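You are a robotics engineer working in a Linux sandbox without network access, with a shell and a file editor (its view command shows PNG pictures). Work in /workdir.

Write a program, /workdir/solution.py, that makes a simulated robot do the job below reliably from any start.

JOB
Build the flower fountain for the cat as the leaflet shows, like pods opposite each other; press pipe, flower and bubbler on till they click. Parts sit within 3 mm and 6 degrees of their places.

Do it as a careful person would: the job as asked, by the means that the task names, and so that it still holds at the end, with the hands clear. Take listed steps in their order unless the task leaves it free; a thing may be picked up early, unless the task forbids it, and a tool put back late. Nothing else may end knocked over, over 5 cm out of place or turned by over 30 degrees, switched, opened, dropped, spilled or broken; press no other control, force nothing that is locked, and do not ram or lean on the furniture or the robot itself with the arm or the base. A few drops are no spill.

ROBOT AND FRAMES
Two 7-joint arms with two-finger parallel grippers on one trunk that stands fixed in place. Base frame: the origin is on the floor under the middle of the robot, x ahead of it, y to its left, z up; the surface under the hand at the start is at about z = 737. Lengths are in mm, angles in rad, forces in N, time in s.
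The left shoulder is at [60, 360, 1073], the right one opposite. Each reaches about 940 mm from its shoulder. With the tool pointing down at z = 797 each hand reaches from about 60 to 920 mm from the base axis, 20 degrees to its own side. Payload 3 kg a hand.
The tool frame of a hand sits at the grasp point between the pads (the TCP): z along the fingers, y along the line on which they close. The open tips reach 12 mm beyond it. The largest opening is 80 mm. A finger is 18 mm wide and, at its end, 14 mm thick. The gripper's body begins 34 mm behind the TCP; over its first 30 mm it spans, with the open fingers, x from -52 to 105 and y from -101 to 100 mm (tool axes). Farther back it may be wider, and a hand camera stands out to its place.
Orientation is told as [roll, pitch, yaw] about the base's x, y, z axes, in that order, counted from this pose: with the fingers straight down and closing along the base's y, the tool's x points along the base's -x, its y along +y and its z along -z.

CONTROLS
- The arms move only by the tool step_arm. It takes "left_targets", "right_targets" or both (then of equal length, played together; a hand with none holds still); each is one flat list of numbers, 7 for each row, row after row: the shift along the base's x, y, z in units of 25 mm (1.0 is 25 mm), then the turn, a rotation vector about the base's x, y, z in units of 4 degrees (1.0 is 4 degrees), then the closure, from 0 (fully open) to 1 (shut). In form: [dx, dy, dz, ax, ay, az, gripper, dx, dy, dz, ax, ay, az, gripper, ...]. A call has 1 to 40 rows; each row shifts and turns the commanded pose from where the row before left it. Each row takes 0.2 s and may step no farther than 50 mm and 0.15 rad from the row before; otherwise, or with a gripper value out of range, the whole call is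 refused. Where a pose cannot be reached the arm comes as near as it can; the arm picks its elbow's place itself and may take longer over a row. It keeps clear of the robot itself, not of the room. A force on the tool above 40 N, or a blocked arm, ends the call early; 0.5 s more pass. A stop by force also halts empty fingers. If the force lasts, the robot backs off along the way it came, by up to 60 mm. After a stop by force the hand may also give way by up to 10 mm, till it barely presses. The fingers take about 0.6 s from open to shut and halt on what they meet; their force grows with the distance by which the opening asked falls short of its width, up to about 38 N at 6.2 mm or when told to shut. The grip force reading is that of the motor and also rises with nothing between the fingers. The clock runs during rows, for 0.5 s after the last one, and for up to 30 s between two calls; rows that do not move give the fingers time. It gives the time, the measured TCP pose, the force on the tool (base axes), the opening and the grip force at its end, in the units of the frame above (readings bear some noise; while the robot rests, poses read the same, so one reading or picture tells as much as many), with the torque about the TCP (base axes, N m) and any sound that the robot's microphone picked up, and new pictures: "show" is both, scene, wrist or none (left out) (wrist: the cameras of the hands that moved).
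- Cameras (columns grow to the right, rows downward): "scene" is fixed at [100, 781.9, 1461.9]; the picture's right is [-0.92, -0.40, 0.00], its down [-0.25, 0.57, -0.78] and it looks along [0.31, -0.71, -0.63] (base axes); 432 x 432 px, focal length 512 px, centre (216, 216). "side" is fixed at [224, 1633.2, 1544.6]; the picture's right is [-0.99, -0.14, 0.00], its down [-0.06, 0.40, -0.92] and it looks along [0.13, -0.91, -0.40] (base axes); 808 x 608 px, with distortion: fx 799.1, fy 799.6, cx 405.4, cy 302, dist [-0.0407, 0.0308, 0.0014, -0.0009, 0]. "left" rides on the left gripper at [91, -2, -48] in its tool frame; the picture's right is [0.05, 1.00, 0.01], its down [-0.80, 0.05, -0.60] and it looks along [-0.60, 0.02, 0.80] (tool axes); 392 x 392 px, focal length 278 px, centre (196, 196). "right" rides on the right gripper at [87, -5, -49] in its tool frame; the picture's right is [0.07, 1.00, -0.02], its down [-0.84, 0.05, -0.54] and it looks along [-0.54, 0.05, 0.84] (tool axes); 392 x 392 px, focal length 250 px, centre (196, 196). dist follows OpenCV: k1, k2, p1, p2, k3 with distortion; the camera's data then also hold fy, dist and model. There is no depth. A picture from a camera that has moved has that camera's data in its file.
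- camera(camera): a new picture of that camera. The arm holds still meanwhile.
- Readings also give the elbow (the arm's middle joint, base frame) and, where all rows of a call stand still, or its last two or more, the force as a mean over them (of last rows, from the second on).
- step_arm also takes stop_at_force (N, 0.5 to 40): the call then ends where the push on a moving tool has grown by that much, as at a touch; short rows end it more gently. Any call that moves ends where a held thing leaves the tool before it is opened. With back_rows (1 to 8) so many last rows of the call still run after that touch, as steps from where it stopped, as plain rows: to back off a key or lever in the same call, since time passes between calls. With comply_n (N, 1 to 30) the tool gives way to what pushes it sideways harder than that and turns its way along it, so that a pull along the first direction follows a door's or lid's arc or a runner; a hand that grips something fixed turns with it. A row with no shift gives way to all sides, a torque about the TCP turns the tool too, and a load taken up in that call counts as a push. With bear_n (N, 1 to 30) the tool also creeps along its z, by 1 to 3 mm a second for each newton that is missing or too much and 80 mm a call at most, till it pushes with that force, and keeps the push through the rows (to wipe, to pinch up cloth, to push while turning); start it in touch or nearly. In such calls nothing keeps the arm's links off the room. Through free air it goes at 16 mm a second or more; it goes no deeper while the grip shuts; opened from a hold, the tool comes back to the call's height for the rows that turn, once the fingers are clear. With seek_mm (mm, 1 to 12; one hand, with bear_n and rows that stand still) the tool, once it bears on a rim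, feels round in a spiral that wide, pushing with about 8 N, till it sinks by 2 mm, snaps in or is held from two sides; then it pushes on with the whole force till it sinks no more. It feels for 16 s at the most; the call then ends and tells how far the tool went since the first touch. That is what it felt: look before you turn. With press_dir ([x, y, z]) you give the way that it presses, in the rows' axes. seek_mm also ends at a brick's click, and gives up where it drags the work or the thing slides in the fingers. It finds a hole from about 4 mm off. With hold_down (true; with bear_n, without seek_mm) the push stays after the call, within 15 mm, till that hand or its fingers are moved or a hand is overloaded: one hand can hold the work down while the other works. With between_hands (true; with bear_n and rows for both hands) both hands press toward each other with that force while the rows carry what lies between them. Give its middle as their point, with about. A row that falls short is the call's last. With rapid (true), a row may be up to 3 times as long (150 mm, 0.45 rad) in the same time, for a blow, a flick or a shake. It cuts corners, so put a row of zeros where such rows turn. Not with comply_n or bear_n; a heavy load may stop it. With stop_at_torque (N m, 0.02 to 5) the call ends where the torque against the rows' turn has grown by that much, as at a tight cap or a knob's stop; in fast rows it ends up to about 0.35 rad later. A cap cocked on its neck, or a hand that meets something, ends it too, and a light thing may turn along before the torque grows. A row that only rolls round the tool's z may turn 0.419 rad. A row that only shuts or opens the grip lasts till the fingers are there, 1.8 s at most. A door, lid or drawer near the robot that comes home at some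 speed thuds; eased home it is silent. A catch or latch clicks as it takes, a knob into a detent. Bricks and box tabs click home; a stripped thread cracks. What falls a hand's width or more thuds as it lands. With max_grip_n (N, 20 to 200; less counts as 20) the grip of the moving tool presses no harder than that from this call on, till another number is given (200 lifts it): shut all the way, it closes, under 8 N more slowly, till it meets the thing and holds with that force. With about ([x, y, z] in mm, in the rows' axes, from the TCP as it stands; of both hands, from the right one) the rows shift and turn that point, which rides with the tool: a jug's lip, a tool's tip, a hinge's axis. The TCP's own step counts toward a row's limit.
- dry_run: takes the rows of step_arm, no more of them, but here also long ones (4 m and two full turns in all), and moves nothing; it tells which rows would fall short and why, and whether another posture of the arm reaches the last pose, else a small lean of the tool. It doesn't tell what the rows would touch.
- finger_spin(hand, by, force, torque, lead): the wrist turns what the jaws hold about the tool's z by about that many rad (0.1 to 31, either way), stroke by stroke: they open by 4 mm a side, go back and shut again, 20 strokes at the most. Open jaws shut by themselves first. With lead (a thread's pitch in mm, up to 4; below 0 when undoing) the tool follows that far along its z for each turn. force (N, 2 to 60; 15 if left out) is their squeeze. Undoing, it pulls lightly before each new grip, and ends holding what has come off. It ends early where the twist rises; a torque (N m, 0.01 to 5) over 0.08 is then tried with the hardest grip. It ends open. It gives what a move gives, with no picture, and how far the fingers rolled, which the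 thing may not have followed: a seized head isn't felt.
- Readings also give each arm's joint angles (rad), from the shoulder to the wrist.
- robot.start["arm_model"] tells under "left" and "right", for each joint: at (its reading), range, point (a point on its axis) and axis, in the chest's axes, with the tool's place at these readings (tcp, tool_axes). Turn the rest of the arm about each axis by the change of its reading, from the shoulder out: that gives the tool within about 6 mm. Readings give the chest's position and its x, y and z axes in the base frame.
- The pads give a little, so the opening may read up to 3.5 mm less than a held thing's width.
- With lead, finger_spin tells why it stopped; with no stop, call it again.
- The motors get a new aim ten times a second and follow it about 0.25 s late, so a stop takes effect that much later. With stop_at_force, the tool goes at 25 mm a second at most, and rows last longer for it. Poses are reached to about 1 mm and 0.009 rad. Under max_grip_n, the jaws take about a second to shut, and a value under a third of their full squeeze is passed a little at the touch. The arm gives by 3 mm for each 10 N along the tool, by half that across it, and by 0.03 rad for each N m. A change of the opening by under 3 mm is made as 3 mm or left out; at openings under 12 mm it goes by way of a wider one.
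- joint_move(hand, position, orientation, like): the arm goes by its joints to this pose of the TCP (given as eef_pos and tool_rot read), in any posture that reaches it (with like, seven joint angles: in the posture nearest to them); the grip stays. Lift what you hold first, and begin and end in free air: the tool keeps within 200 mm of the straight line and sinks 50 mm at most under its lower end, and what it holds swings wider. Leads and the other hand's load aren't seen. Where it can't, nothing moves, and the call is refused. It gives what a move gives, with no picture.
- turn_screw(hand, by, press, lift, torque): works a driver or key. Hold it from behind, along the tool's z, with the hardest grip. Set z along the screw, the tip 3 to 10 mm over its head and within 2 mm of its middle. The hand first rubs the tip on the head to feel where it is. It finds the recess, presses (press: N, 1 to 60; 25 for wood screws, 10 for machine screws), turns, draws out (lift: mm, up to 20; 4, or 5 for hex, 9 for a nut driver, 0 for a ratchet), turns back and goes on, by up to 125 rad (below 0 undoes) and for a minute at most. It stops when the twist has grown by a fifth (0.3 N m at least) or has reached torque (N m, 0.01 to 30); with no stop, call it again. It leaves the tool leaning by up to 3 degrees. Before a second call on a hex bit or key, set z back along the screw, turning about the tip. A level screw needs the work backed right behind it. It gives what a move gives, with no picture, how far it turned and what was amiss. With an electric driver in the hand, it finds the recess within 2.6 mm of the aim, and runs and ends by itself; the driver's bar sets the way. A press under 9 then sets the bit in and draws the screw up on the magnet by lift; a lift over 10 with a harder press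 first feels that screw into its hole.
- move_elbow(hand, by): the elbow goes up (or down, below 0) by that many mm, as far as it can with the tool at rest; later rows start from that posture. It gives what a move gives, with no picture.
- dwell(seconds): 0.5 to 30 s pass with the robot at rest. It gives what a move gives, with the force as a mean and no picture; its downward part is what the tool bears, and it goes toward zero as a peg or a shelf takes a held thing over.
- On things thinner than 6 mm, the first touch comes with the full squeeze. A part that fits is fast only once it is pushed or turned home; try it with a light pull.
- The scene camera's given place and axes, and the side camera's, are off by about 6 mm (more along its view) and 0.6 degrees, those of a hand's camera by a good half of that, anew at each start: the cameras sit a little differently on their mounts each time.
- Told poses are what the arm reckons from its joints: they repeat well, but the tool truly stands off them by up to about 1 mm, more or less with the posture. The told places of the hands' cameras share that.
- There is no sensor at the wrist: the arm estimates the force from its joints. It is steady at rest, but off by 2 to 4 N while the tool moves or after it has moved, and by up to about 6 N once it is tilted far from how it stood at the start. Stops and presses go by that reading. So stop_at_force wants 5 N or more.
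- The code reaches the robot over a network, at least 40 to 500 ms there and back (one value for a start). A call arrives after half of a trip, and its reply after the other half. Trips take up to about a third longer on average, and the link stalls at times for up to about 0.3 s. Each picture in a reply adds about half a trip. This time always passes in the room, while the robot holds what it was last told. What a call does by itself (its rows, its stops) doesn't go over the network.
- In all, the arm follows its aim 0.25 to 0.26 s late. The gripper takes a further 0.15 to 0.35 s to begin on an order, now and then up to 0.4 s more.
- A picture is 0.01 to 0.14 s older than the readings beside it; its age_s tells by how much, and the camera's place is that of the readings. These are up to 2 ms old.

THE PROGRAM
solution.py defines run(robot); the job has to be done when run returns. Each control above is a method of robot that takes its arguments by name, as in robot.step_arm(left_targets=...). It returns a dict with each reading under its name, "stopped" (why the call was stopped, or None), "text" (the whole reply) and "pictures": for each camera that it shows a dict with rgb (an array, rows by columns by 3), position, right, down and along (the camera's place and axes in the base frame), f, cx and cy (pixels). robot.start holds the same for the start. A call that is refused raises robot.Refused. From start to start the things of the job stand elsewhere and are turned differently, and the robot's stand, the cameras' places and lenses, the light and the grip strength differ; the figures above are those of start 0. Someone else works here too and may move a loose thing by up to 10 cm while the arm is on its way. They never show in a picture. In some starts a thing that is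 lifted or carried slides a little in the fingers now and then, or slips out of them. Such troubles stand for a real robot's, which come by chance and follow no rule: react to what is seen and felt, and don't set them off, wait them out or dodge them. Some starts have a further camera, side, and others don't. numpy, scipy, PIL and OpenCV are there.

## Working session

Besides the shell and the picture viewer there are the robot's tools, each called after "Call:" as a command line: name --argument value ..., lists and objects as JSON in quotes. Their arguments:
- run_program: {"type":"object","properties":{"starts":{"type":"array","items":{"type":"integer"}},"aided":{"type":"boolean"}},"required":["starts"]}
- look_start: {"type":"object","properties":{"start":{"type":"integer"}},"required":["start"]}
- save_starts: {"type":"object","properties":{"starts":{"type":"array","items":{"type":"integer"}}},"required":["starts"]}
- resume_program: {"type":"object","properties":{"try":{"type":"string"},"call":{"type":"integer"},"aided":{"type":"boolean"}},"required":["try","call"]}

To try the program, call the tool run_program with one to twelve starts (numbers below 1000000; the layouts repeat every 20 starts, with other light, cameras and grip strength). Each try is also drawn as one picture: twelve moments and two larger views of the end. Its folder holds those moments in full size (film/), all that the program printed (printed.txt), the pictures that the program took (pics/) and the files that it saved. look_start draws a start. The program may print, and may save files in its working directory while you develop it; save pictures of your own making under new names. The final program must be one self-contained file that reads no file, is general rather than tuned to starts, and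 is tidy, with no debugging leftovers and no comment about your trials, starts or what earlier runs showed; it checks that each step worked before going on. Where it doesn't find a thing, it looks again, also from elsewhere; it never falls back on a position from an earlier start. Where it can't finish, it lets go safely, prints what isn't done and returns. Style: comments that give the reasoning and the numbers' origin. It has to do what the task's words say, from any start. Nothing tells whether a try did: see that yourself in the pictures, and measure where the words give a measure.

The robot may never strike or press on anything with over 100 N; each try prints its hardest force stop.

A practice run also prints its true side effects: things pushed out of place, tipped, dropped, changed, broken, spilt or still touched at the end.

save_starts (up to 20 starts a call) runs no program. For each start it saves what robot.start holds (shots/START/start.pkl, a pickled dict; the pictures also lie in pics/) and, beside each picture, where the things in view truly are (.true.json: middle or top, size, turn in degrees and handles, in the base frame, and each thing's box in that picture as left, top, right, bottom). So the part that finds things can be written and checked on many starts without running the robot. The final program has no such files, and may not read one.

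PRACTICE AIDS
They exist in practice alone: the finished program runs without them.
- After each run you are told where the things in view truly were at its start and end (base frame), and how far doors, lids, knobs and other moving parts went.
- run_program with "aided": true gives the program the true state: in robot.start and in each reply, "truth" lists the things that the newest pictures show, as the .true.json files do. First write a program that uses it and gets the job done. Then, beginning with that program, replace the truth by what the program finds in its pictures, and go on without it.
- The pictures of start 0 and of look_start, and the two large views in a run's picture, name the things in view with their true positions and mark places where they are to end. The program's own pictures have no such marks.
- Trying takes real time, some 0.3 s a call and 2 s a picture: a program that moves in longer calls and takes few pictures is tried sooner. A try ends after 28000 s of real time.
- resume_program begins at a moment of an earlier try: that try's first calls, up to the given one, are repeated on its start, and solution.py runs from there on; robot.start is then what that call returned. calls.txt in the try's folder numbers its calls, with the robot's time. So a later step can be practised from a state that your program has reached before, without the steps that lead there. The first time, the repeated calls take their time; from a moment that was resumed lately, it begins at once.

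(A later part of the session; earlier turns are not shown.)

View /tmp/a.png

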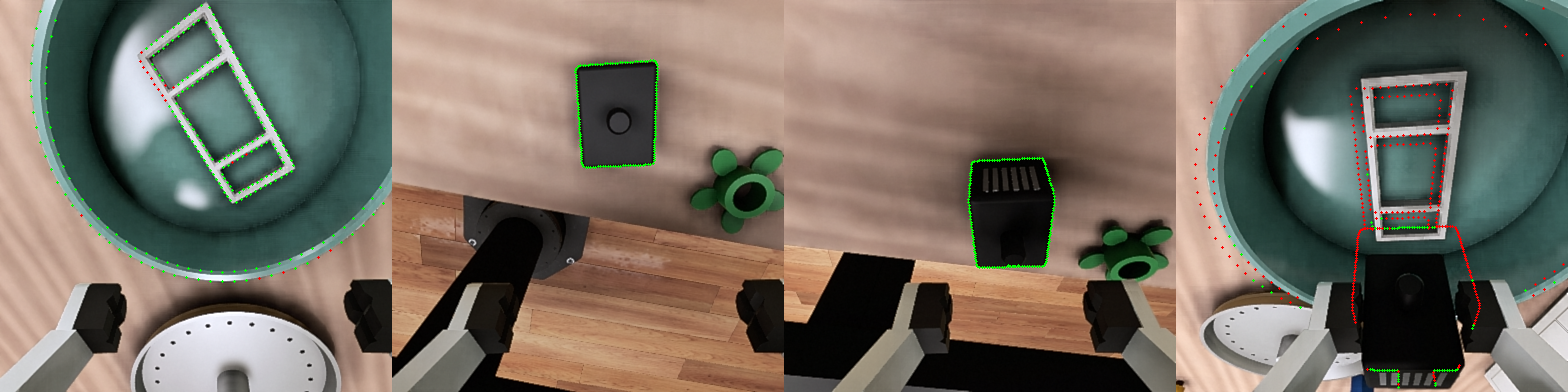

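```bash
cd /workdir && wc -l src/*.py && cat src/30_arm.py
```

```text
   280 src/10_parts.py
   463 src/20_vision.py
   332 src/30_arm.py
   189 src/40_bench.py
   587 src/50_job.py
   197 src/aided_job.py
    63 src/dev.py
  2111 total
# ------------------------------------------------------- room for the hand
# A stance is (x, y, z, yaw, pitch) of the TCP. The fingers always close along a
# level line; a positive pitch lifts the camera's side of the hand.

FINGERS_DOWN = np.diag([-1.0, 1.0, -1.0, 1.0])
FULL_OPENING = 80.0
CAMERA = np.array([89.0, 0.0, -51.0])       # about where a hand's camera is, in tool axes


def tool_pose(stance):
    return frame(stance[:3], stance[3], stance[4]) @ FINGERS_DOWN


def raised(stance, by):
    return np.add(stance, [0, 0, by, 0, 0])


def at_height(stance, z):
    return raised(stance, z - stance[2])


def stance_for(hold, pose):
    """The stance that gives a part this pose, when it has the pose `hold` in tool axes."""
    axes = pose @ np.linalg.inv(hold) @ FINGERS_DOWN
    return np.array([*axes[:3, 3], math.atan2(-axes[0, 1], axes[1, 1]), math.atan2(-axes[2, 0], axes[2, 2])])


def stance_to_see(point, yaw, pitch, distance, inward):
    """Puts the camera that far from the point, which it sees at that angle from the tool's axis."""
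    sight = CAMERA + distance * np.array([-math.sin(inward), 0, math.cos(inward)])
    return np.array([*(point - moved(tool_pose([0, 0, 0, yaw, pitch]), sight)), yaw, pitch])


def box_skin(xs, ys, zs, spacing):
    """Points all over the surface of a box."""
    axes = [np.linspace(a, b, math.ceil(abs(b - a) / spacing) + 1) for a, b in (xs, ys, zs)]
    points = block(*axes)
    return points[((points == points.min(0)) | (points == points.max(0))).any(1)]


# The hand in tool axes, from the robot's data and a picture of it.
HAND_SKIN = np.vstack([
    box_skin((-18, 18), (-102, 102), (-42, -34), 4),        # palm
    box_skin((-23, 23), (-104, 104), (-100, -42), 7),
    box_skin((-53, -23), (-19, 19), (-86, -43), 6),         # box on its back
    box_skin((70, 118), (-22, 22), (-86, -36), 6),          # camera, with the bracket's play
    box_skin((29, 70), (-8, 8), (-100, -72), 6),            # camera stalk
    box_skin((-48, 48), (-92, 92), (-165, -100), 14),       # flange and its grip
    box_skin((-70, 70), (-70, 70), (-290, -165), 20)])      # wrist


def finger_boxes(opening):
    """Each finger: its tip, and its shank, which stands farther out."""
    half = opening / 2
    return [box for side in (-1, 1) for box in (
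        ((-9, 9), (side * half, side * (half + 14.5)), (-8, 12)),
        ((-10, 10), (side * (half + 5), side * (half + 21)), (-20, -8)),
        ((-11, 11), (side * (half + 10), side * (half + 27)), (-34, -20)))]


@functools.cache
def hand_skin(*openings):
    fingers = [box_skin(*box, 4) for opening in openings for box in finger_boxes(opening)]
    return np.vstack([HAND_SKIN] + fingers)


def part_skin(kind):
    """Points on a part's outline and underside, close enough that the pipe can't slip between."""
    return np.vstack([kind.corners * [s, s, 1]
                      for s in np.linspace(0, 1, math.ceil(kind.radius / 10) + 1)])


class Relief:
    """Height map of the table and of what stands on it.

    All things count as solid down to the table, so where the hand is clear, the
    way straight up from there is clear too.
    """
    CELL = 1.5
    ORIGIN = np.array([0.0, -1000.0])
    SHAPE = (1334, 900)         # y, x: more than both arms reach

    def __init__(self, things, table):
        self.grown = {}
        self.heights = np.full(self.SHAPE, table, np.float32)
        solids = [piece for thing in things for piece in self.pieces(thing)]
        for solid in sorted(solids, key=lambda s: s[:, 2].max()):
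            cells = np.round((solid[:, :2] - self.ORIGIN) / self.CELL).astype(np.int32)
            cv2.fillConvexPoly(self.heights, cv2.convexHull(cells), float(solid[:, 2].max()))

    @staticmethod
    def pieces(thing):
        if thing.kind is not LEAFLET:
            return thing.solids
        # The slope as stairs, set 8 mm outward for the doubt about its place.
        return [moved(thing.pose, block((z * 186 / 265 - 12, 205), (-220, 220), (z,)))
                for z in range(5, 275, 5)]

    def depths(self, points, margin):
        """How far each point is under the highest thing within that margin of it."""
        if margin not in self.grown:
            size = 2 * round(margin / self.CELL) + 1
            disc = cv2.getStructuringElement(cv2.MORPH_ELLIPSE, (size, size))
            self.grown[margin] = cv2.dilate(self.heights, disc)
        cells = np.round((points[:, :2] - self.ORIGIN) / self.CELL).astype(int)
        columns, rows = np.clip(cells, 0, np.array(self.SHAPE[::-1]) - 1).T
        return self.grown[margin][rows, columns] - points[:, 2]

    def lift_needed(self, points, margin):
        """How far the points must rise to keep that margin all round; negative if they do."""
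        return float(self.depths(points, margin).max())

    def crowding(self, points):
        """A cost for standing there: 0 with room all round, infinite where it would touch."""
        for margin, over, cost in ((9, 3, 0.0), (6, 2.5, 0.5), (3, 2, 2.0), (1.5, 1, 5.0)):
            if self.lift_needed(points, margin) < -over:
                return cost
        return math.inf


# -------------------------------------------------------------------- arms

class Link:
    """The robot, with its latest readings."""

    def __init__(self, robot):
        self.robot = robot
        self.readings = robot.start
        self.clicks = 0

    def call(self, control, **arguments):
        try:
            reply = getattr(self.robot, control)(**arguments)
        except self.robot.Refused as refusal:
            raise Setback(f"{control} was refused: {refusal}") from refusal
        if "left_eef_pos" in reply:
            self.readings = reply
        self.clicks += len(re.findall(r"^heard:.*(?:snap|click)", reply["text"], re.MULTILINE))
        return reply


class Arm:
    ROW_MM, ROW_RAD, MOST_ROWS = 25.0, 4 * DEG, 40      # step_arm's units and limit
    # Link lengths, from the points of arm_model: shoulder to elbow, elbow to
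    # wrist, and the wrist's offsets along and across the tool's axis.
    UPPER, FORE, WRIST_BACK, WRIST_ASIDE = 326.6, 392.8, 207.0, 88.0
    FORE_KINK = 0.212           # the forearm's roll axis dips this far under its line

    def __init__(self, link, name):
        self.link, self.name = link, name
        self.side = 1 if name == "left" else -1
        start = link.robot.start
        model = start["arm_model"][name]
        self.shoulder = np.add(start["chest position"], model["point"][0])
        self.twist_range = sorted(self.side * limit for limit in model["range"][6])
        self.opening = FULL_OPENING     # as last told
        self.mount_error = np.eye(4)    # of its camera, found by calibration
        self.held = None                # a Thing, with its pose in tool axes
        self.held_width = 0.0

    def reading(self, name):
        return self.link.readings[f"{self.name}_{name}"]

    @property
    def pose(self):
        pose = frame(self.reading("eef_pos"))
        pose[:3, :3] = Rotation.from_euler("xyz", self.reading("tool_rot")).as_matrix()
        return pose @ FINGERS_DOWN

    @property
    def stance(self):
        _, pitch, yaw = self.reading("tool_rot")
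        return np.array([*self.reading("eef_pos"), yaw, pitch])

    @property
    def width(self):
        return self.reading("width")

    @property
    def load(self):
        """The held part, in the base frame."""
        return Thing(self.held.kind, self.pose @ self.held.pose)

    def skin(self):
        """Points on the hand and on what it holds, in tool axes."""
        if self.held is None:
            return hand_skin(round(max(self.width, self.opening)))
        return np.vstack([hand_skin(round(self.width)), moved(self.held.pose, part_skin(self.held.kind))])

    def bearing(self, point):
        return math.atan2(point[1] - self.shoulder[1], point[0] - self.shoulder[0])

    def polar(self, stance):
        """Bearing and distance from the shoulder, height, twist within the wrist's range, pitch."""
        bearing, middle = self.bearing(stance), np.mean(self.twist_range)
        return np.array([bearing, math.dist(stance[:2], self.shoulder[:2]), stance[2],
                         middle + wrapped(stance[3] - bearing - middle), stance[4]])

    def at_radius(self, stance, radius):
        return np.array([*(self.shoulder + radius * heading(self.bearing(stance)))[:2], *stance[2:]])

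    def path(self, start, end, step_mm, step_rad):
        """Stances from start to end on an arc round the shoulder, which stays in reach."""
        a, b = self.polar(start), self.polar(end)
        change = b - a
        length = np.linalg.norm(change[:3] * [max(a[1], b[1]), 1, 1])
        angle = math.hypot(change[0] + change[3], change[4])
        count = max(1, math.ceil(length / step_mm), math.ceil(angle / step_rad))
        return [np.array([*(self.shoulder + radius * heading(bearing))[:2], z, bearing + twist, pitch])
                for bearing, radius, z, twist, pitch in np.linspace(a, b, count + 1)[1:]]

    def strain(self, stance):
        """A cost for nearness to the joints' limits with the elbow up; infinite out of reach."""
        pose = tool_pose(stance)
        fingers, outward = pose[:3, 2], heading(self.bearing(stance))
        across = unit(outward - fingers * (outward @ fingers))
        offset = across
        for _ in range(3):      # the wrist's offset follows the forearm, and the forearm the wrist
            wrist = pose[:3, 3] - self.WRIST_BACK * fingers - self.WRIST_ASIDE * offset - self.shoulder
            span = np.linalg.norm(wrist)
            cosine = (self.FORE ** 2 + span ** 2 - self.UPPER ** 2) / (2 * self.FORE * span)
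            slope = math.asin(wrist[2] / span) - math.acos(np.clip(cosine, -1, 1)) - self.FORE_KINK
            forearm = math.cos(slope) * unit(wrist * [1, 1, 0]) + math.sin(slope) * UP
            bend = forearm @ across
            offset = unit(forearm - fingers * (forearm @ fingers) + across * max(0, 0.5 - bend))
        turn = self.polar(stance)[3] - np.mean(self.twist_range)
        twist = turn + math.asin(np.clip(np.cross(across, offset) @ fingers, -1, 1))
        spare = [(self.UPPER + self.FORE - 6 - span) / 45,      # stretched
                 (span - 222) / 40,                             # folded: the elbow stops at 213 mm
                 (bend + 0.35) / 0.6,                           # wrist straight, then bent backward
                 (np.ptp(self.twist_range) / 2 - 0.08 - abs(twist)) / 0.4,
                 (3.05 - abs(turn)) / 0.15,                     # where polar() changes sides
                 (math.dist(stance[:2], self.shoulder[:2] * [1, -1]) - 240) / 220]      # the other arm
        if min(spare) < 0:
            return math.inf
        return 3 * sum(max(0.0, 1 - s) ** 2 for s in spare)

    def rows(self, stances):
        rows, last = [], self.pose
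        for pose in map(tool_pose, stances):
            turn = Rotation.from_matrix(pose[:3, :3] @ last[:3, :3].T).as_rotvec()
            rows.append([*(pose[:3, 3] - last[:3, 3]) / self.ROW_MM, *turn / self.ROW_RAD])
            last = pose
        return rows

    def targets(self, rows):
        closure = float(np.clip(1 - self.opening / FULL_OPENING, 0, 1))
        return {f"{self.name}_targets": [float(v) for row in rows for v in (*row, closure)]}

    def step(self, rows, **options):
        reply = self.link.call("step_arm", **self.targets(rows), **options)
        if self.held and ("left the tool" in str(reply["stopped"]) or self.width < self.held_width / 2):
            part, self.held = self.load, None
            raise Setback(f"the {part.kind.name} slipped out of the fingers", upset=part)
        return reply

    def stay(self, rows=2, **options):
        return self.step([[0] * 6] * rows, **options)

    def reaches(self, stops):
        """Whether the robot says that it can go through these stances from where it is."""
        stances = [self.stance]
        for stop in stops:
            stances += self.path(stances[-1], stop, 200, 0.7)
        reply = self.link.call("dry_run", **self.targets(self.rows(stances[1:])[:self.MOST_ROWS]))
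        return "fall short" not in reply["text"]

    def go(self, stops, step_mm=45.0):
        """Moves through free air, resting for a row at each stop so that no corner is cut."""
        stances = [self.stance]
        for stop in stops:
            stances += self.path(stances[-1], stop, step_mm, 0.14) + [stop]
        stances = stances[1:-1]
        for first in range(0, len(stances), self.MOST_ROWS):
            leg = stances[first:first + self.MOST_ROWS]
            reply = self.step(self.rows(leg))
            if reply["stopped"] or math.dist(self.stance[:3], leg[-1][:3]) > 6:
                raise Setback(f"the {self.name} arm fell short: {reply['stopped'] or 'out of reach'}")

    def lift_elbow(self):
        """Left to itself the elbow drifts aside and down, till the forearm meets things."""
        wrist = moved(self.pose, -self.WRIST_BACK * UP)
        aside = (self.reading("elbow") - self.shoulder) @ heading(self.bearing(wrist) + TURN / 4)
        if abs(aside) > 60:
            self.link.call("move_elbow", hand=self.name, by=300)

    def unwind(self):
        """With the upper arm upright, its first and third joints wind up against each other."""
        turn, lean, roll, elbow, _, bend, twist = self.reading("joint angles")
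        if abs(roll) > 0.8:
            self.link.call("joint_move", hand=self.name,
                           position=self.reading("eef_pos"), orientation=self.reading("tool_rot"),
                           like=[turn + roll, lean * math.cos(roll), 0, elbow, 0, bend, twist])

    def settle(self, stance, point=np.zeros(3)):
        """Nudges the hand till a point that rides with it is where the stance puts it."""
        goal = moved(tool_pose(stance), point)
        for _ in range(4):
            miss = goal - moved(self.pose, point)
            if np.linalg.norm(miss[:2]) < 0.35:     # about the least step that the joints take
                return
            self.step([[*miss / self.ROW_MM, 0, 0, 0]])

    def feel_down(self, height):
        """Lowers the TCP slowly to that height; tells whether it touched something first."""
        drop = self.stance[2] - height
        count = int(np.clip(math.ceil(drop / 3), 1, self.MOST_ROWS))
        row = [0, 0, -drop / count / self.ROW_MM, 0, 0, 0]
        return bool(self.step([row] * count, stop_at_force=7)["stopped"])   # the reading errs by 4 N

    def press(self, force, **options):
        self.stay(4, bear_n=force, press_dir=[0, 0, -1], **options)

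    def shut(self, force):
        self.opening = 0.0
        if self.stay(2, max_grip_n=force)["stopped"]:       # a wedged part can push the hand away
            self.stay(2)

    def ease(self):
        """Ends a push, which else lasts and makes the arm spring down when it is freed."""
        if self.reading("contact_force")[2] > 6:
            self.press(2)

    def let_go(self, opening):
        self.ease()
        self.held, self.opening = None, opening
        self.stay(1)

    def view(self):
        return View(self.link.call("camera", camera=self.name)["pictures"][self.name], self)
```

```bash
cd /workdir && sed -n 1,420p src/50_job.py
```

```text
# ---------------------------------------------------------------- planning
# Options are ranked by a cost. Its scale: a joint at its limit costs 3, a gap of
# only 3 mm to another thing 2, and having to grip a part a second time about 10.

WIDE, NARROW = 14, 7        # how much wider than a part the fingers open to take it, and to let go


@dataclass(eq=False)
class Plan:
    cost: float
    arm: Arm
    part: Thing
    hold: np.ndarray        # the part's pose in tool axes, as the fingers come round it
    opening: float
    turn: float = None      # of the part in its seat; None if it is only to be set down elsewhere


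def squared(kind, hold):
    """The hold once the pads have centred the part and turned it flat to them, and that turn."""
    sides = np.eye(3) if kind.keyed else np.array([[1, 1, 0], [0, 0, 1]])
    swing = np.cross(hold[:3, :3] @ unit(max(sides * hold[1, :3], key=np.linalg.norm)), [0, 1, 0])
    angle = math.asin(np.linalg.norm(swing))
    part = Thing(kind, nudge([0, 0, 0, *angle * unit(swing)]) @ hold)
    return part.shifted([0, -part.middle[1], 0]).pose, angle


def slope_of(part, yaw):
    """The pitch at which a hand with that yaw is in line with the part."""
    return math.atan2(part.pose[:3, 2] @ heading(yaw), part.pose[2, 2])


def tip_reach(lean):
    """From the TCP to the farthest corner of a fingertip, which ends 12 mm beyond it and is 18 mm wide."""
    return 12 * math.cos(lean) + 9 * abs(math.sin(lean))


def grips(part, sides, higher=0.0):
    """Ways to take a part that leave its seat free for it, as (cost, stance, opening)."""
    kind = part.kind
    for side in turns(sides):
        across = part.pose[:3, :3] @ heading(side + TURN / 4)
        yaw = math.atan2(across[1], across[0]) - TURN / 4
        for lean in np.radians(kind.leans):
            point = 3 * math.sin(lean) * heading(side) + UP * (kind.tip_height + higher + tip_reach(lean))
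            stance = np.array([*moved(part.pose, point), yaw, slope_of(part, yaw) + lean])
            yield 4 * abs(lean), stance, kind.grip_width + WIDE


def makeshift_grips(part):
    """Ways to take a part that will do to move it, also where it lies askew or in a tight place."""
    kind, floor = part.kind, part.corners[:, 2].min()
    if kind in BOWLS:       # by the hub's top, over the cups
        yield from grips(part, 24, 5)
        return
    yield from grips(part, kind.grip_sides)
    relief, handiest = Relief([part], floor), max(kind.height / 2, kind.tip_height)
    heights = [handiest] + [6, 32, 88] * (kind is PIPE)
    yaws = turns(24, part.yaw if part.level else math.atan2(part.pose[1, 2], part.pose[0, 2]))
    pitches = np.radians((-20, 0, 20, 35, 48))
    lowest = floor + (7 if kind is FLOWER else 2.5)     # fingertips would ride up on petals that lie flat
    for height, yaw in itertools.product(heights, yaws):
        point, across = moved(part.pose, UP * height), heading(yaw + TURN / 4)
        opening = 2 * abs((part.corners - point) @ across).max() + NARROW
        by_its_ends = abs(part.pose[:3, 2] @ across) > 0.7
        for pitch, depth, aside in itertools.product(pitches, (14, 7, 2), (0, -8, 8)):
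            x, y, _ = point + (aside + 3 * math.sin(pitch)) * heading(yaw)
            stance = np.array([x, y, max(point[2] - depth, lowest) + tip_reach(pitch), yaw, pitch])
            if opening > FULL_OPENING or relief.lift_needed(moved(tool_pose(stance), HAND_SKIN), 3) > -1:
                continue
            # Over the table the hand can pitch from -20 to 50 degrees; the rest of a tilt stays.
            upright = pitch - slope_of(part, yaw)
            stays = max(by_its_ends * TURN / 4, abs(wrapped(upright - 15 * DEG)) - 35 * DEG)
            unsure = (14 - depth + abs(aside)) / 2 + abs(height - handiest) / 8
            yield 10 * stays + 2 * abs(pitch) + unsure, stance, opening


def plans(bench, arms, part, makeshift=False):
    """All ways to bring the part into its seat, or with makeshift only to pick it up."""
    kind, relief, known = part.kind, bench.relief(part), {}

    def cost(arm, stance, *openings):
        key = (arm.name, *openings, *np.round(tool_pose(stance) * [50, 50, 50, 1]).ravel())
        if key not in known:
            known[key] = max(arm.strain(stance), arm.strain(at_height(stance, bench.table + 190)))
            if known[key] < math.inf:
                known[key] += relief.crowding(moved(tool_pose(stance), hand_skin(*map(round, openings))))
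        return known[key]

    seats = [] if makeshift else [(turn, bench.seat(turn).pose) for turn in bench.seat_turns()]
    found = []
    for grip_cost, pick, opening in makeshift_grips(part) if makeshift else grips(part, kind.grip_sides):
        hold = np.linalg.inv(tool_pose(pick)) @ part.pose
        held, askew = squared(kind, hold)
        if opening > FULL_OPENING or askew > (46 if makeshift else 10) * DEG:
            continue
        closed = min(opening - WIDE, np.ptp(moved(held, kind.corners)[:, 1]))
        sweep = np.linspace(closed, opening, math.ceil((opening - closed) / 14.5) + 1)
        for arm in arms:
            twist = arm.polar(pick)[3]
            pick_cost = grip_cost + 10 * askew + cost(arm, pick, *sweep) + 0.05 * abs(twist)
            if makeshift:
                found.append(Plan(pick_cost, arm, part, hold, opening))
            for turn, pose in seats if pick_cost < math.inf else ():
                place = stance_for(held, pose)
                swing = abs(arm.polar(place)[3] - twist)
                place_cost = cost(arm, place, kind.grip_width + NARROW) + 0.1 * swing
                found.append(Plan(pick_cost + place_cost, arm, part, hold, opening, turn))
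    return [plan for plan in found if plan.cost < math.inf]


def ways_to_set_down(bench, arm):
    """Stances that put the held part on the table, the best first, each with how the part will then be.

    What can't be stood up in one go is laid at the smallest tilt at which it rests.
    """
    held, kind, relief = arm.held, arm.held.kind, bench.relief()
    skin, axes = hand_skin(round(arm.width) + WIDE), (FINGERS_DOWN @ held.pose)[:3, :3]
    upright = -math.atan2(axes[0, 2], axes[2, 2])
    pitches = [upright]
    if kind not in BOWLS:
        pitches += [degrees * DEG for degrees in range(-30, 85, 6)]
        pitches += [wrapped(upright + side * lie * DEG) for lie in kind.lies for side in (-1, 1)]
    spots, ways = bench.free_spots(kind)[:50], []
    for pitch, yaw in itertools.product(pitches, turns(12)):
        tool = tool_pose([0, 0, 0, yaw, pitch])
        part, hand = Thing(kind, tool @ held.pose), moved(tool, skin)
        tilt, lowest = part.tilt / DEG, np.append(part.middle[:2], part.corners[:, 2].min())
        rests = max((lie for lie, least in kind.lies.items() if tilt > least), default=0)
        righting = (tilt - rests) * DEG * unit(np.cross(part.pose[:3, 2], UP))
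        after = Thing(kind, nudge([0, 0, 0, *righting]) @ part.pose)
        # To get a part off its head takes so level a hand that it is let go a little over the table.
        hover = np.clip(lowest[2] - hand[:, 2].min() + 4, 0, kind.radius + 4) * (180 in kind.lies)
        points = np.vstack([hand, part.corners[::4] + 6 * UP])
        for rank, spot in enumerate(spots if abs(pitch) < 85 * DEG else []):
            stance = np.array([*spot - lowest + hover * UP, yaw, pitch])
            cost = max(arm.strain(stance), arm.strain(raised(stance, 120)))
            if cost < math.inf:
                cost += relief.crowding(points + stance[:3]) + 0.1 * rank + 0.3 * hover
                cost += 10 * (rests > 0) + 0.15 * rests + 0.12 * abs(tilt - rests)
                ways.append((cost, stance, after.laid(spot)))
    return [way[1:] for way in sorted(ways, key=lambda way: way[0]) if way[0] < math.inf]


def route(bench, arm, end):
    """Stops that take the hand over all things to the end, within the arm's reach all the way."""
    start, relief, skin = arm.stance, bench.relief(), arm.skin()
    # Someone may have moved a thing unseen: a load stays above all low parts,
    # and an empty hand on a long way above the pipe too.
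    if arm.held:
        floor = bench.table + 50 + start[2] - moved(arm.pose, skin)[:, 2].min()
    else:
        floor = bench.table + (130 if math.dist(start[:2], end[:2]) > 100 else 0)
    # Far out or close in the wrist can't twist freely; it does so at an easier distance.
    for radius in (None, 560, 620, 480, 400):
        corners = [start, *(arm.at_radius(s, radius) for s in (start, end) if radius), end]
        legs = [arm.path(a, b, 12, 0.12) for a, b in zip(corners, corners[1:])]
        way = [start] + sum(legs, [])
        needs = [s[2] + relief.lift_needed(moved(tool_pose(s), skin), 15) + 12 for s in way]
        # It climbs only where it must, so that what slips doesn't fall far.
        level = max(start[2], floor, needs[0])
        stops, strains = [at_height(start, level)], []
        for before, here, need in zip(way, way[1:], needs[1:]):
            if need > level + 2:
                stops += [at_height(before, level), at_height(before, max(needs))]
                level = max(needs)
            strains.append(arm.strain(at_height(here, level)))
            if any(here is leg[-1] for leg in legs):
                stops.append(at_height(here, level))
        # The arm may start at the edge of its range, but is not to come back to it.
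        if math.inf not in itertools.dropwhile(math.isinf, strains) and arm.reaches(stops + [end]):
            return stops + [end]
    return None


# ----------------------------------------------------------------- the job

class Builder:
    SURVEY_HEIGHT = 1060        # the fingertips clear the leaflet on any table
    # Two rounds of (x, y to the hand's own side, yaw to that side, pitch), each covering the table.
    SURVEYS = [[(480, 430, 0, 0.55), (480, 130, 0, 0.55), (600, 130, 0, 0.1), (600, 430, 0, 0.1)],
               [(420, 560, 0.3, 0.3), (380, 150, -0.4, 0.2), (630, 160, -0.4, 0.4), (640, 520, 0, 0.4)]]
    TRIES = 14                  # for one step

    def __init__(self, robot):
        self.link = Link(robot)
        self.arms = [Arm(self.link, name) for name in ("left", "right")]
        self.bench = Bench()
        self.calibrated = False
        self.surveys = 0
        self.tried = []         # plans for the present step

    # -- moving about

    def travel(self, arm, *ends):
        """Goes to the first of these stances that the arm can get to, and tells which that was."""
        for index, end in enumerate(ends):
            stops = route(self.bench, arm, end)
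            if stops:
                arm.go(stops, 28 if arm.held else 45)
                if not arm.held:
                    arm.lift_elbow()
                return index
        raise Setback(f"the {arm.name} arm finds no way")

    def withdraw(self, arm):
        """Straight up, till the hand could open wide without touching anything."""
        skin = moved(arm.pose, np.vstack([hand_skin(FULL_OPENING), arm.skin()]))
        rise = self.bench.relief().lift_needed(skin, 15) + 25
        if rise > 0:
            if arm.held:
                arm.ease()
            arm.go([raised(arm.stance, rise)], 15)

    def park(self, arm):
        """High at its own end of the table, out of the other arm's way, with the camera facing the work."""
        x, y, _ = arm.shoulder + 450 * heading(0.6 * arm.side)
        stance = np.array([x, y, self.bench.table + 270, -1.0 * arm.side, 0])
        if math.dist(stance[:3], arm.stance[:3]) > 10:
            self.travel(arm, stance)
            arm.unwind()

    def make_room_for(self, arm):
        self.park(self.arms[arm is self.arms[0]])

    def clear_stance(self, stance, relief, floor):
        """The stance, raised till the open hand has room and the TCP is that far over the table."""
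        rise = relief.lift_needed(moved(tool_pose(stance), hand_skin(FULL_OPENING)), 15) + 15
        return raised(stance, max(0, rise, self.bench.table + floor - stance[2]))

    # -- looking

    def look(self, arm, point, distance, like, sight=UP):
        """A picture of the point from about that direction, with the hand turned about like that.

        From above, an error in height does not shift what is measured; and in a like
        posture the arm's own errors are the same as at the work, and cancel.
        """
        relief, options = self.bench.relief(), []
        for twist, pitch, aside in itertools.product(turns(12), {like[4], 0, 0.3, 0.55}, (0, 0.2)):
            inward = np.clip(pitch, 0.38, 0.62) + aside     # the picture's middle is at 0.6
            stance = stance_to_see(point, like[3] + twist, pitch, distance, inward)
            clear = self.clear_stance(stance, relief, 70)
            askew = np.linalg.norm(unit(moved(tool_pose(clear), CAMERA) - point) - unit(sight))
            options.append((0.7 * abs(wrapped(twist)) + abs(pitch - like[4]) + 2 * askew + 4 * askew ** 2
                            + 0.4 * arm.strain(clear) + (clear[2] - stance[2]) / 30, clear))
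        options.sort(key=lambda option: option[0])
        arm.opening = FULL_OPENING
        self.travel(arm, *[stance for cost, stance in options[:8] if cost < math.inf])
        return arm.view()

    def tour(self, arm, stances):
        """Pictures from those of the stances that the arm can get to."""
        for stance in stances:
            stops = route(self.bench, arm, stance)
            if stops:
                arm.go(stops)
                arm.lift_elbow()
                yield arm.view()

    def survey(self):
        """Pictures of the whole table, from other places than the last time."""
        places = self.SURVEYS[self.surveys % len(self.SURVEYS)]
        self.surveys += 1
        rounds = {arm: [np.array([x, arm.side * y, self.SURVEY_HEIGHT, arm.side * yaw, pitch])
                        for x, y, yaw, pitch in places] for arm in self.arms}
        for arm in self.arms:
            self.withdraw(arm)
            if not self.bench.scenery:
                arm.go([at_height(arm.stance, self.SURVEY_HEIGHT)])
            arm.opening = FULL_OPENING
            self.travel(arm, rounds[arm][0])
        return [view for arm in self.arms for view in self.tour(arm, rounds[arm])]

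    def calibration_stances(self, arm, bowl):
        """Twists tell the camera's place across the tool from the bowl's, and leans its place along it."""
        relief, stances = self.bench.relief(), []
        for twist, pitch, distance in ((-1.5, 0, 180), (-1.5, 0.5, 210), (0, -0.2, 240), (0, 0.5, 210),
                                       (1.5, 0.5, 210), (1.5, 0, 180), (3, 0, 180), (3, 0.6, 210)):
            yaw = arm.bearing(bowl.foot) - arm.side * twist
            stance = stance_to_see(bowl.middle, yaw, pitch, distance, 0.5)
            stances.append(self.clear_stance(stance, relief, 130))
        return [stance for stance in stances if arm.strain(stance) < 2]

    def calibrate(self, survey):
        """Calibrates both hand cameras, each on the bowl that its arm gets round best."""
        bench, tables = self.bench, []
        bowls = bench.fountain + bench.loose
        for bowl in bowls:
            bowl.pose[2, 3] = bench.table
        for arm in self.arms:
            self.make_room_for(arm)
            bowls.sort(key=lambda bowl: -len(self.calibration_stances(arm, bowl)))
            views = [view for view in survey if view.arm is arm]
            views += self.tour(arm, self.calibration_stances(arm, bowls[0]))
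            tables.append(calibrate(arm, views, bowls))
        bench.table, self.calibrated = float(np.mean(tables)), True

    def take_stock(self):
        """Finds all things anew; if some are missing, with more pictures from elsewhere."""
        bench, views = self.bench, []
        for _ in self.SURVEYS:
            views += self.survey()
            if not self.calibrated:
                bench.find_bowls(views)
                self.calibrate(views)
            bench.find_bowls(views)
            bench.find_small_parts(views)
            if len(bench.loose) == len(bench.steps_left):
                break
        for _ in range(4):
            if all([self.examine(part) for part in bench.loose[:] if part.kind in bench.upset]):
                return
            bench.find_small_parts(views)
        raise Setback("what looked like a part is something else")

    def look_round(self, arm, part):
        """Three close pictures of a part: aslant, from above, and aslant from the other side."""
        bearing, distance = arm.bearing(part.middle), max(180, 2.4 * part.kind.radius)
        side = math.copysign(1.5, arm.polar(arm.stance)[3])
        return [self.look(arm, part.middle, distance, [0, 0, 0, bearing + twist, 0],
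                          UP - 0.4 * abs(twist) * heading(bearing + twist)) for twist in (side, 0, -side)]

    def examine(self, part):
        """Finds how a part lies that may have fallen; tells whether it is that part at all."""
        bench, others = self.bench, self.bench.things(part)
        arm = min(self.arms, key=lambda a: abs(math.dist(a.shoulder[:2], part.foot[:2]) - 500))
        self.make_room_for(arm)
        views = self.look_round(arm, part)
        seen = tumbled(views, part, others)
        if support(views, seen, others) < SHOWN or not bench.plausible(seen, part):
            bench.loose.remove(part)
            bench.mirages.append(part)
            return False
        part.pose = seen.pose
        return True

    def check_hold(self, arm, view):
        """Sees whether the held part has slid in the fingers; a change must fit clearly better to count."""
        kind, others = arm.held.kind, self.bench.things()
        shape = kind
        if kind is FOAM:        # squashed by the grip
            shape = replace(kind, solids=[kind.corners * [1, (arm.width + 1) / kind.grip_width, 1]], marks=[])
        best = Thing(shape, arm.pose @ arm.held.pose)
        axes = frame(arm.stance[:3], arm.stance[3])
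        slid = scanned([view], [best], np.outer(np.arange(-10, 2, 0.5), UP), others)
        turning = 0.1 if kind.symmetry else 0
        # Unmoved but for the camera's error; slid down and turned; moved in every way that the pads allow.
        fits = [fitted([view], start, spread, others, axes, reaches)
                for start, spread, reaches in ((best, (0.1, 0.1, 0.1, 0, 0, 0), (2,)),
                                               (slid, (0.1, 0.1, 5, 0, 0, turning), (6, 4, 2.5, 1.5)),
                                               (slid, (3, 0.1, 5, 0, 0.1, turning), (9, 6, 4, 2.5, 1.5)))]
        seen = likeliest([view], fits, others, 0.15)
        if seen is not fits[0]:
            arm.held = Thing(kind, np.linalg.inv(arm.pose) @ seen.pose)

    # -- handling

    def reach_for(self, plan):
        """Brings the open fingers round the part. Returns False if it lies too far off the plan for that."""
        arm, part, kind = plan.arm, plan.part, plan.part.kind
        others, planned = self.bench.things(part), stance_for(plan.hold, part.pose)
        above = self.look(arm, part.middle, max(140, 2.3 * kind.radius, 1.8 * kind.height), planned)
        part.pose = sighted(above, part, others).pose
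        stance = stance_for(plan.hold, part.pose)
        if math.dist(stance[:3], planned[:3]) > 4 or abs(wrapped(stance[3] - planned[3])) > 6 * DEG:
            return False

        # A last picture from just over it adds the height, and shows if someone has moved it.
        arm.opening = plan.opening
        self.travel(arm, at_height(stance, part.corners[:, 2].max() + 26))
        near = arm.view()
        seen = fitted([above, near], part, (2, 2, 2, 0, 0, 0.05 * (kind.symmetry > 0)), others,
                      reaches=(8, 4, 2.5, 1.5))
        if support([near], seen, others) < FAINT:
            raise Setback(f"the {kind.name} is not where it was")
        part.pose = seen.pose
        stance = stance_for(plan.hold, part.pose)
        arm.settle(at_height(stance, arm.stance[2]))
        if arm.feel_down(stance[2]) and arm.stance[2] > stance[2] + 3:
            raise Setback(f"the fingers met something on their way to the {kind.name}")
        return True

    def pick_up(self, plan):
        """Shuts the fingers, checks by their opening that they have the part, and lifts it."""
        arm, part, kind = plan.arm, plan.part, plan.part.kind
        arm.shut(20 if kind is FOAM else 200)       # the least limit, and none
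        # The pads give by up to 3.5 mm and foam by 10; a makeshift grip turns the part to a flat side.
        least = 6 if plan.turn is None else kind.grip_width - (12 if kind is FOAM else 5)
        most = plan.opening - NARROW + 2 if plan.turn is None else kind.grip_width + 2
        if not least < arm.width < most:
            arm.let_go(plan.opening)
            raise Setback(f"the grip missed the {kind.name}", upset=part)
        hold = plan.hold.copy()
        hold[:3, 3] = moved(np.linalg.inv(arm.pose), part.foot)
        arm.held, arm.held_width = Thing(kind, squared(kind, hold)[0]), arm.width
        self.bench.loose.remove(part)
        arm.go([raised(arm.stance, 25)], 10)

    def set_down(self, arm):
        """Puts the held part on the table, if possible where it can be taken straight to its seat."""
        bench, kind = self.bench, arm.held.kind
        self.withdraw(arm)
        ways = ways_to_set_down(bench, arm)

        def onward_cost(way):
            return min((plan.cost for plan in plans(bench, self.arms, way[1])), default=math.inf)

        if kind is bench.steps_left[0]:
            ways = sorted(ways[:300:min(13, len(ways) // 20 + 1)], key=onward_cost)[:2] + ways
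        stance, part = ways[self.travel(arm, *[raised(stance, 50) for stance, _ in ways[:10]])]
        room = moved(tool_pose(stance), HAND_SKIN)[:, 2].min() - bench.table
        if arm.feel_down(stance[2] - min(20, room - 1)) and arm.stance[2] > stance[2] + 12:
            bench.scenery.append(arm.load)      # stands for whatever is in the way
            raise Setback(f"the table is not free for the {kind.name}")
        arm.let_go(arm.width + WIDE + 8 * (kind is FOAM))
        bench.loose.append(part)
        self.withdraw(arm)
        if kind in bench.upset and not self.examine(part):
            raise Setback(f"the {kind.name} has rolled off", upset=bench.mirages.pop())
```

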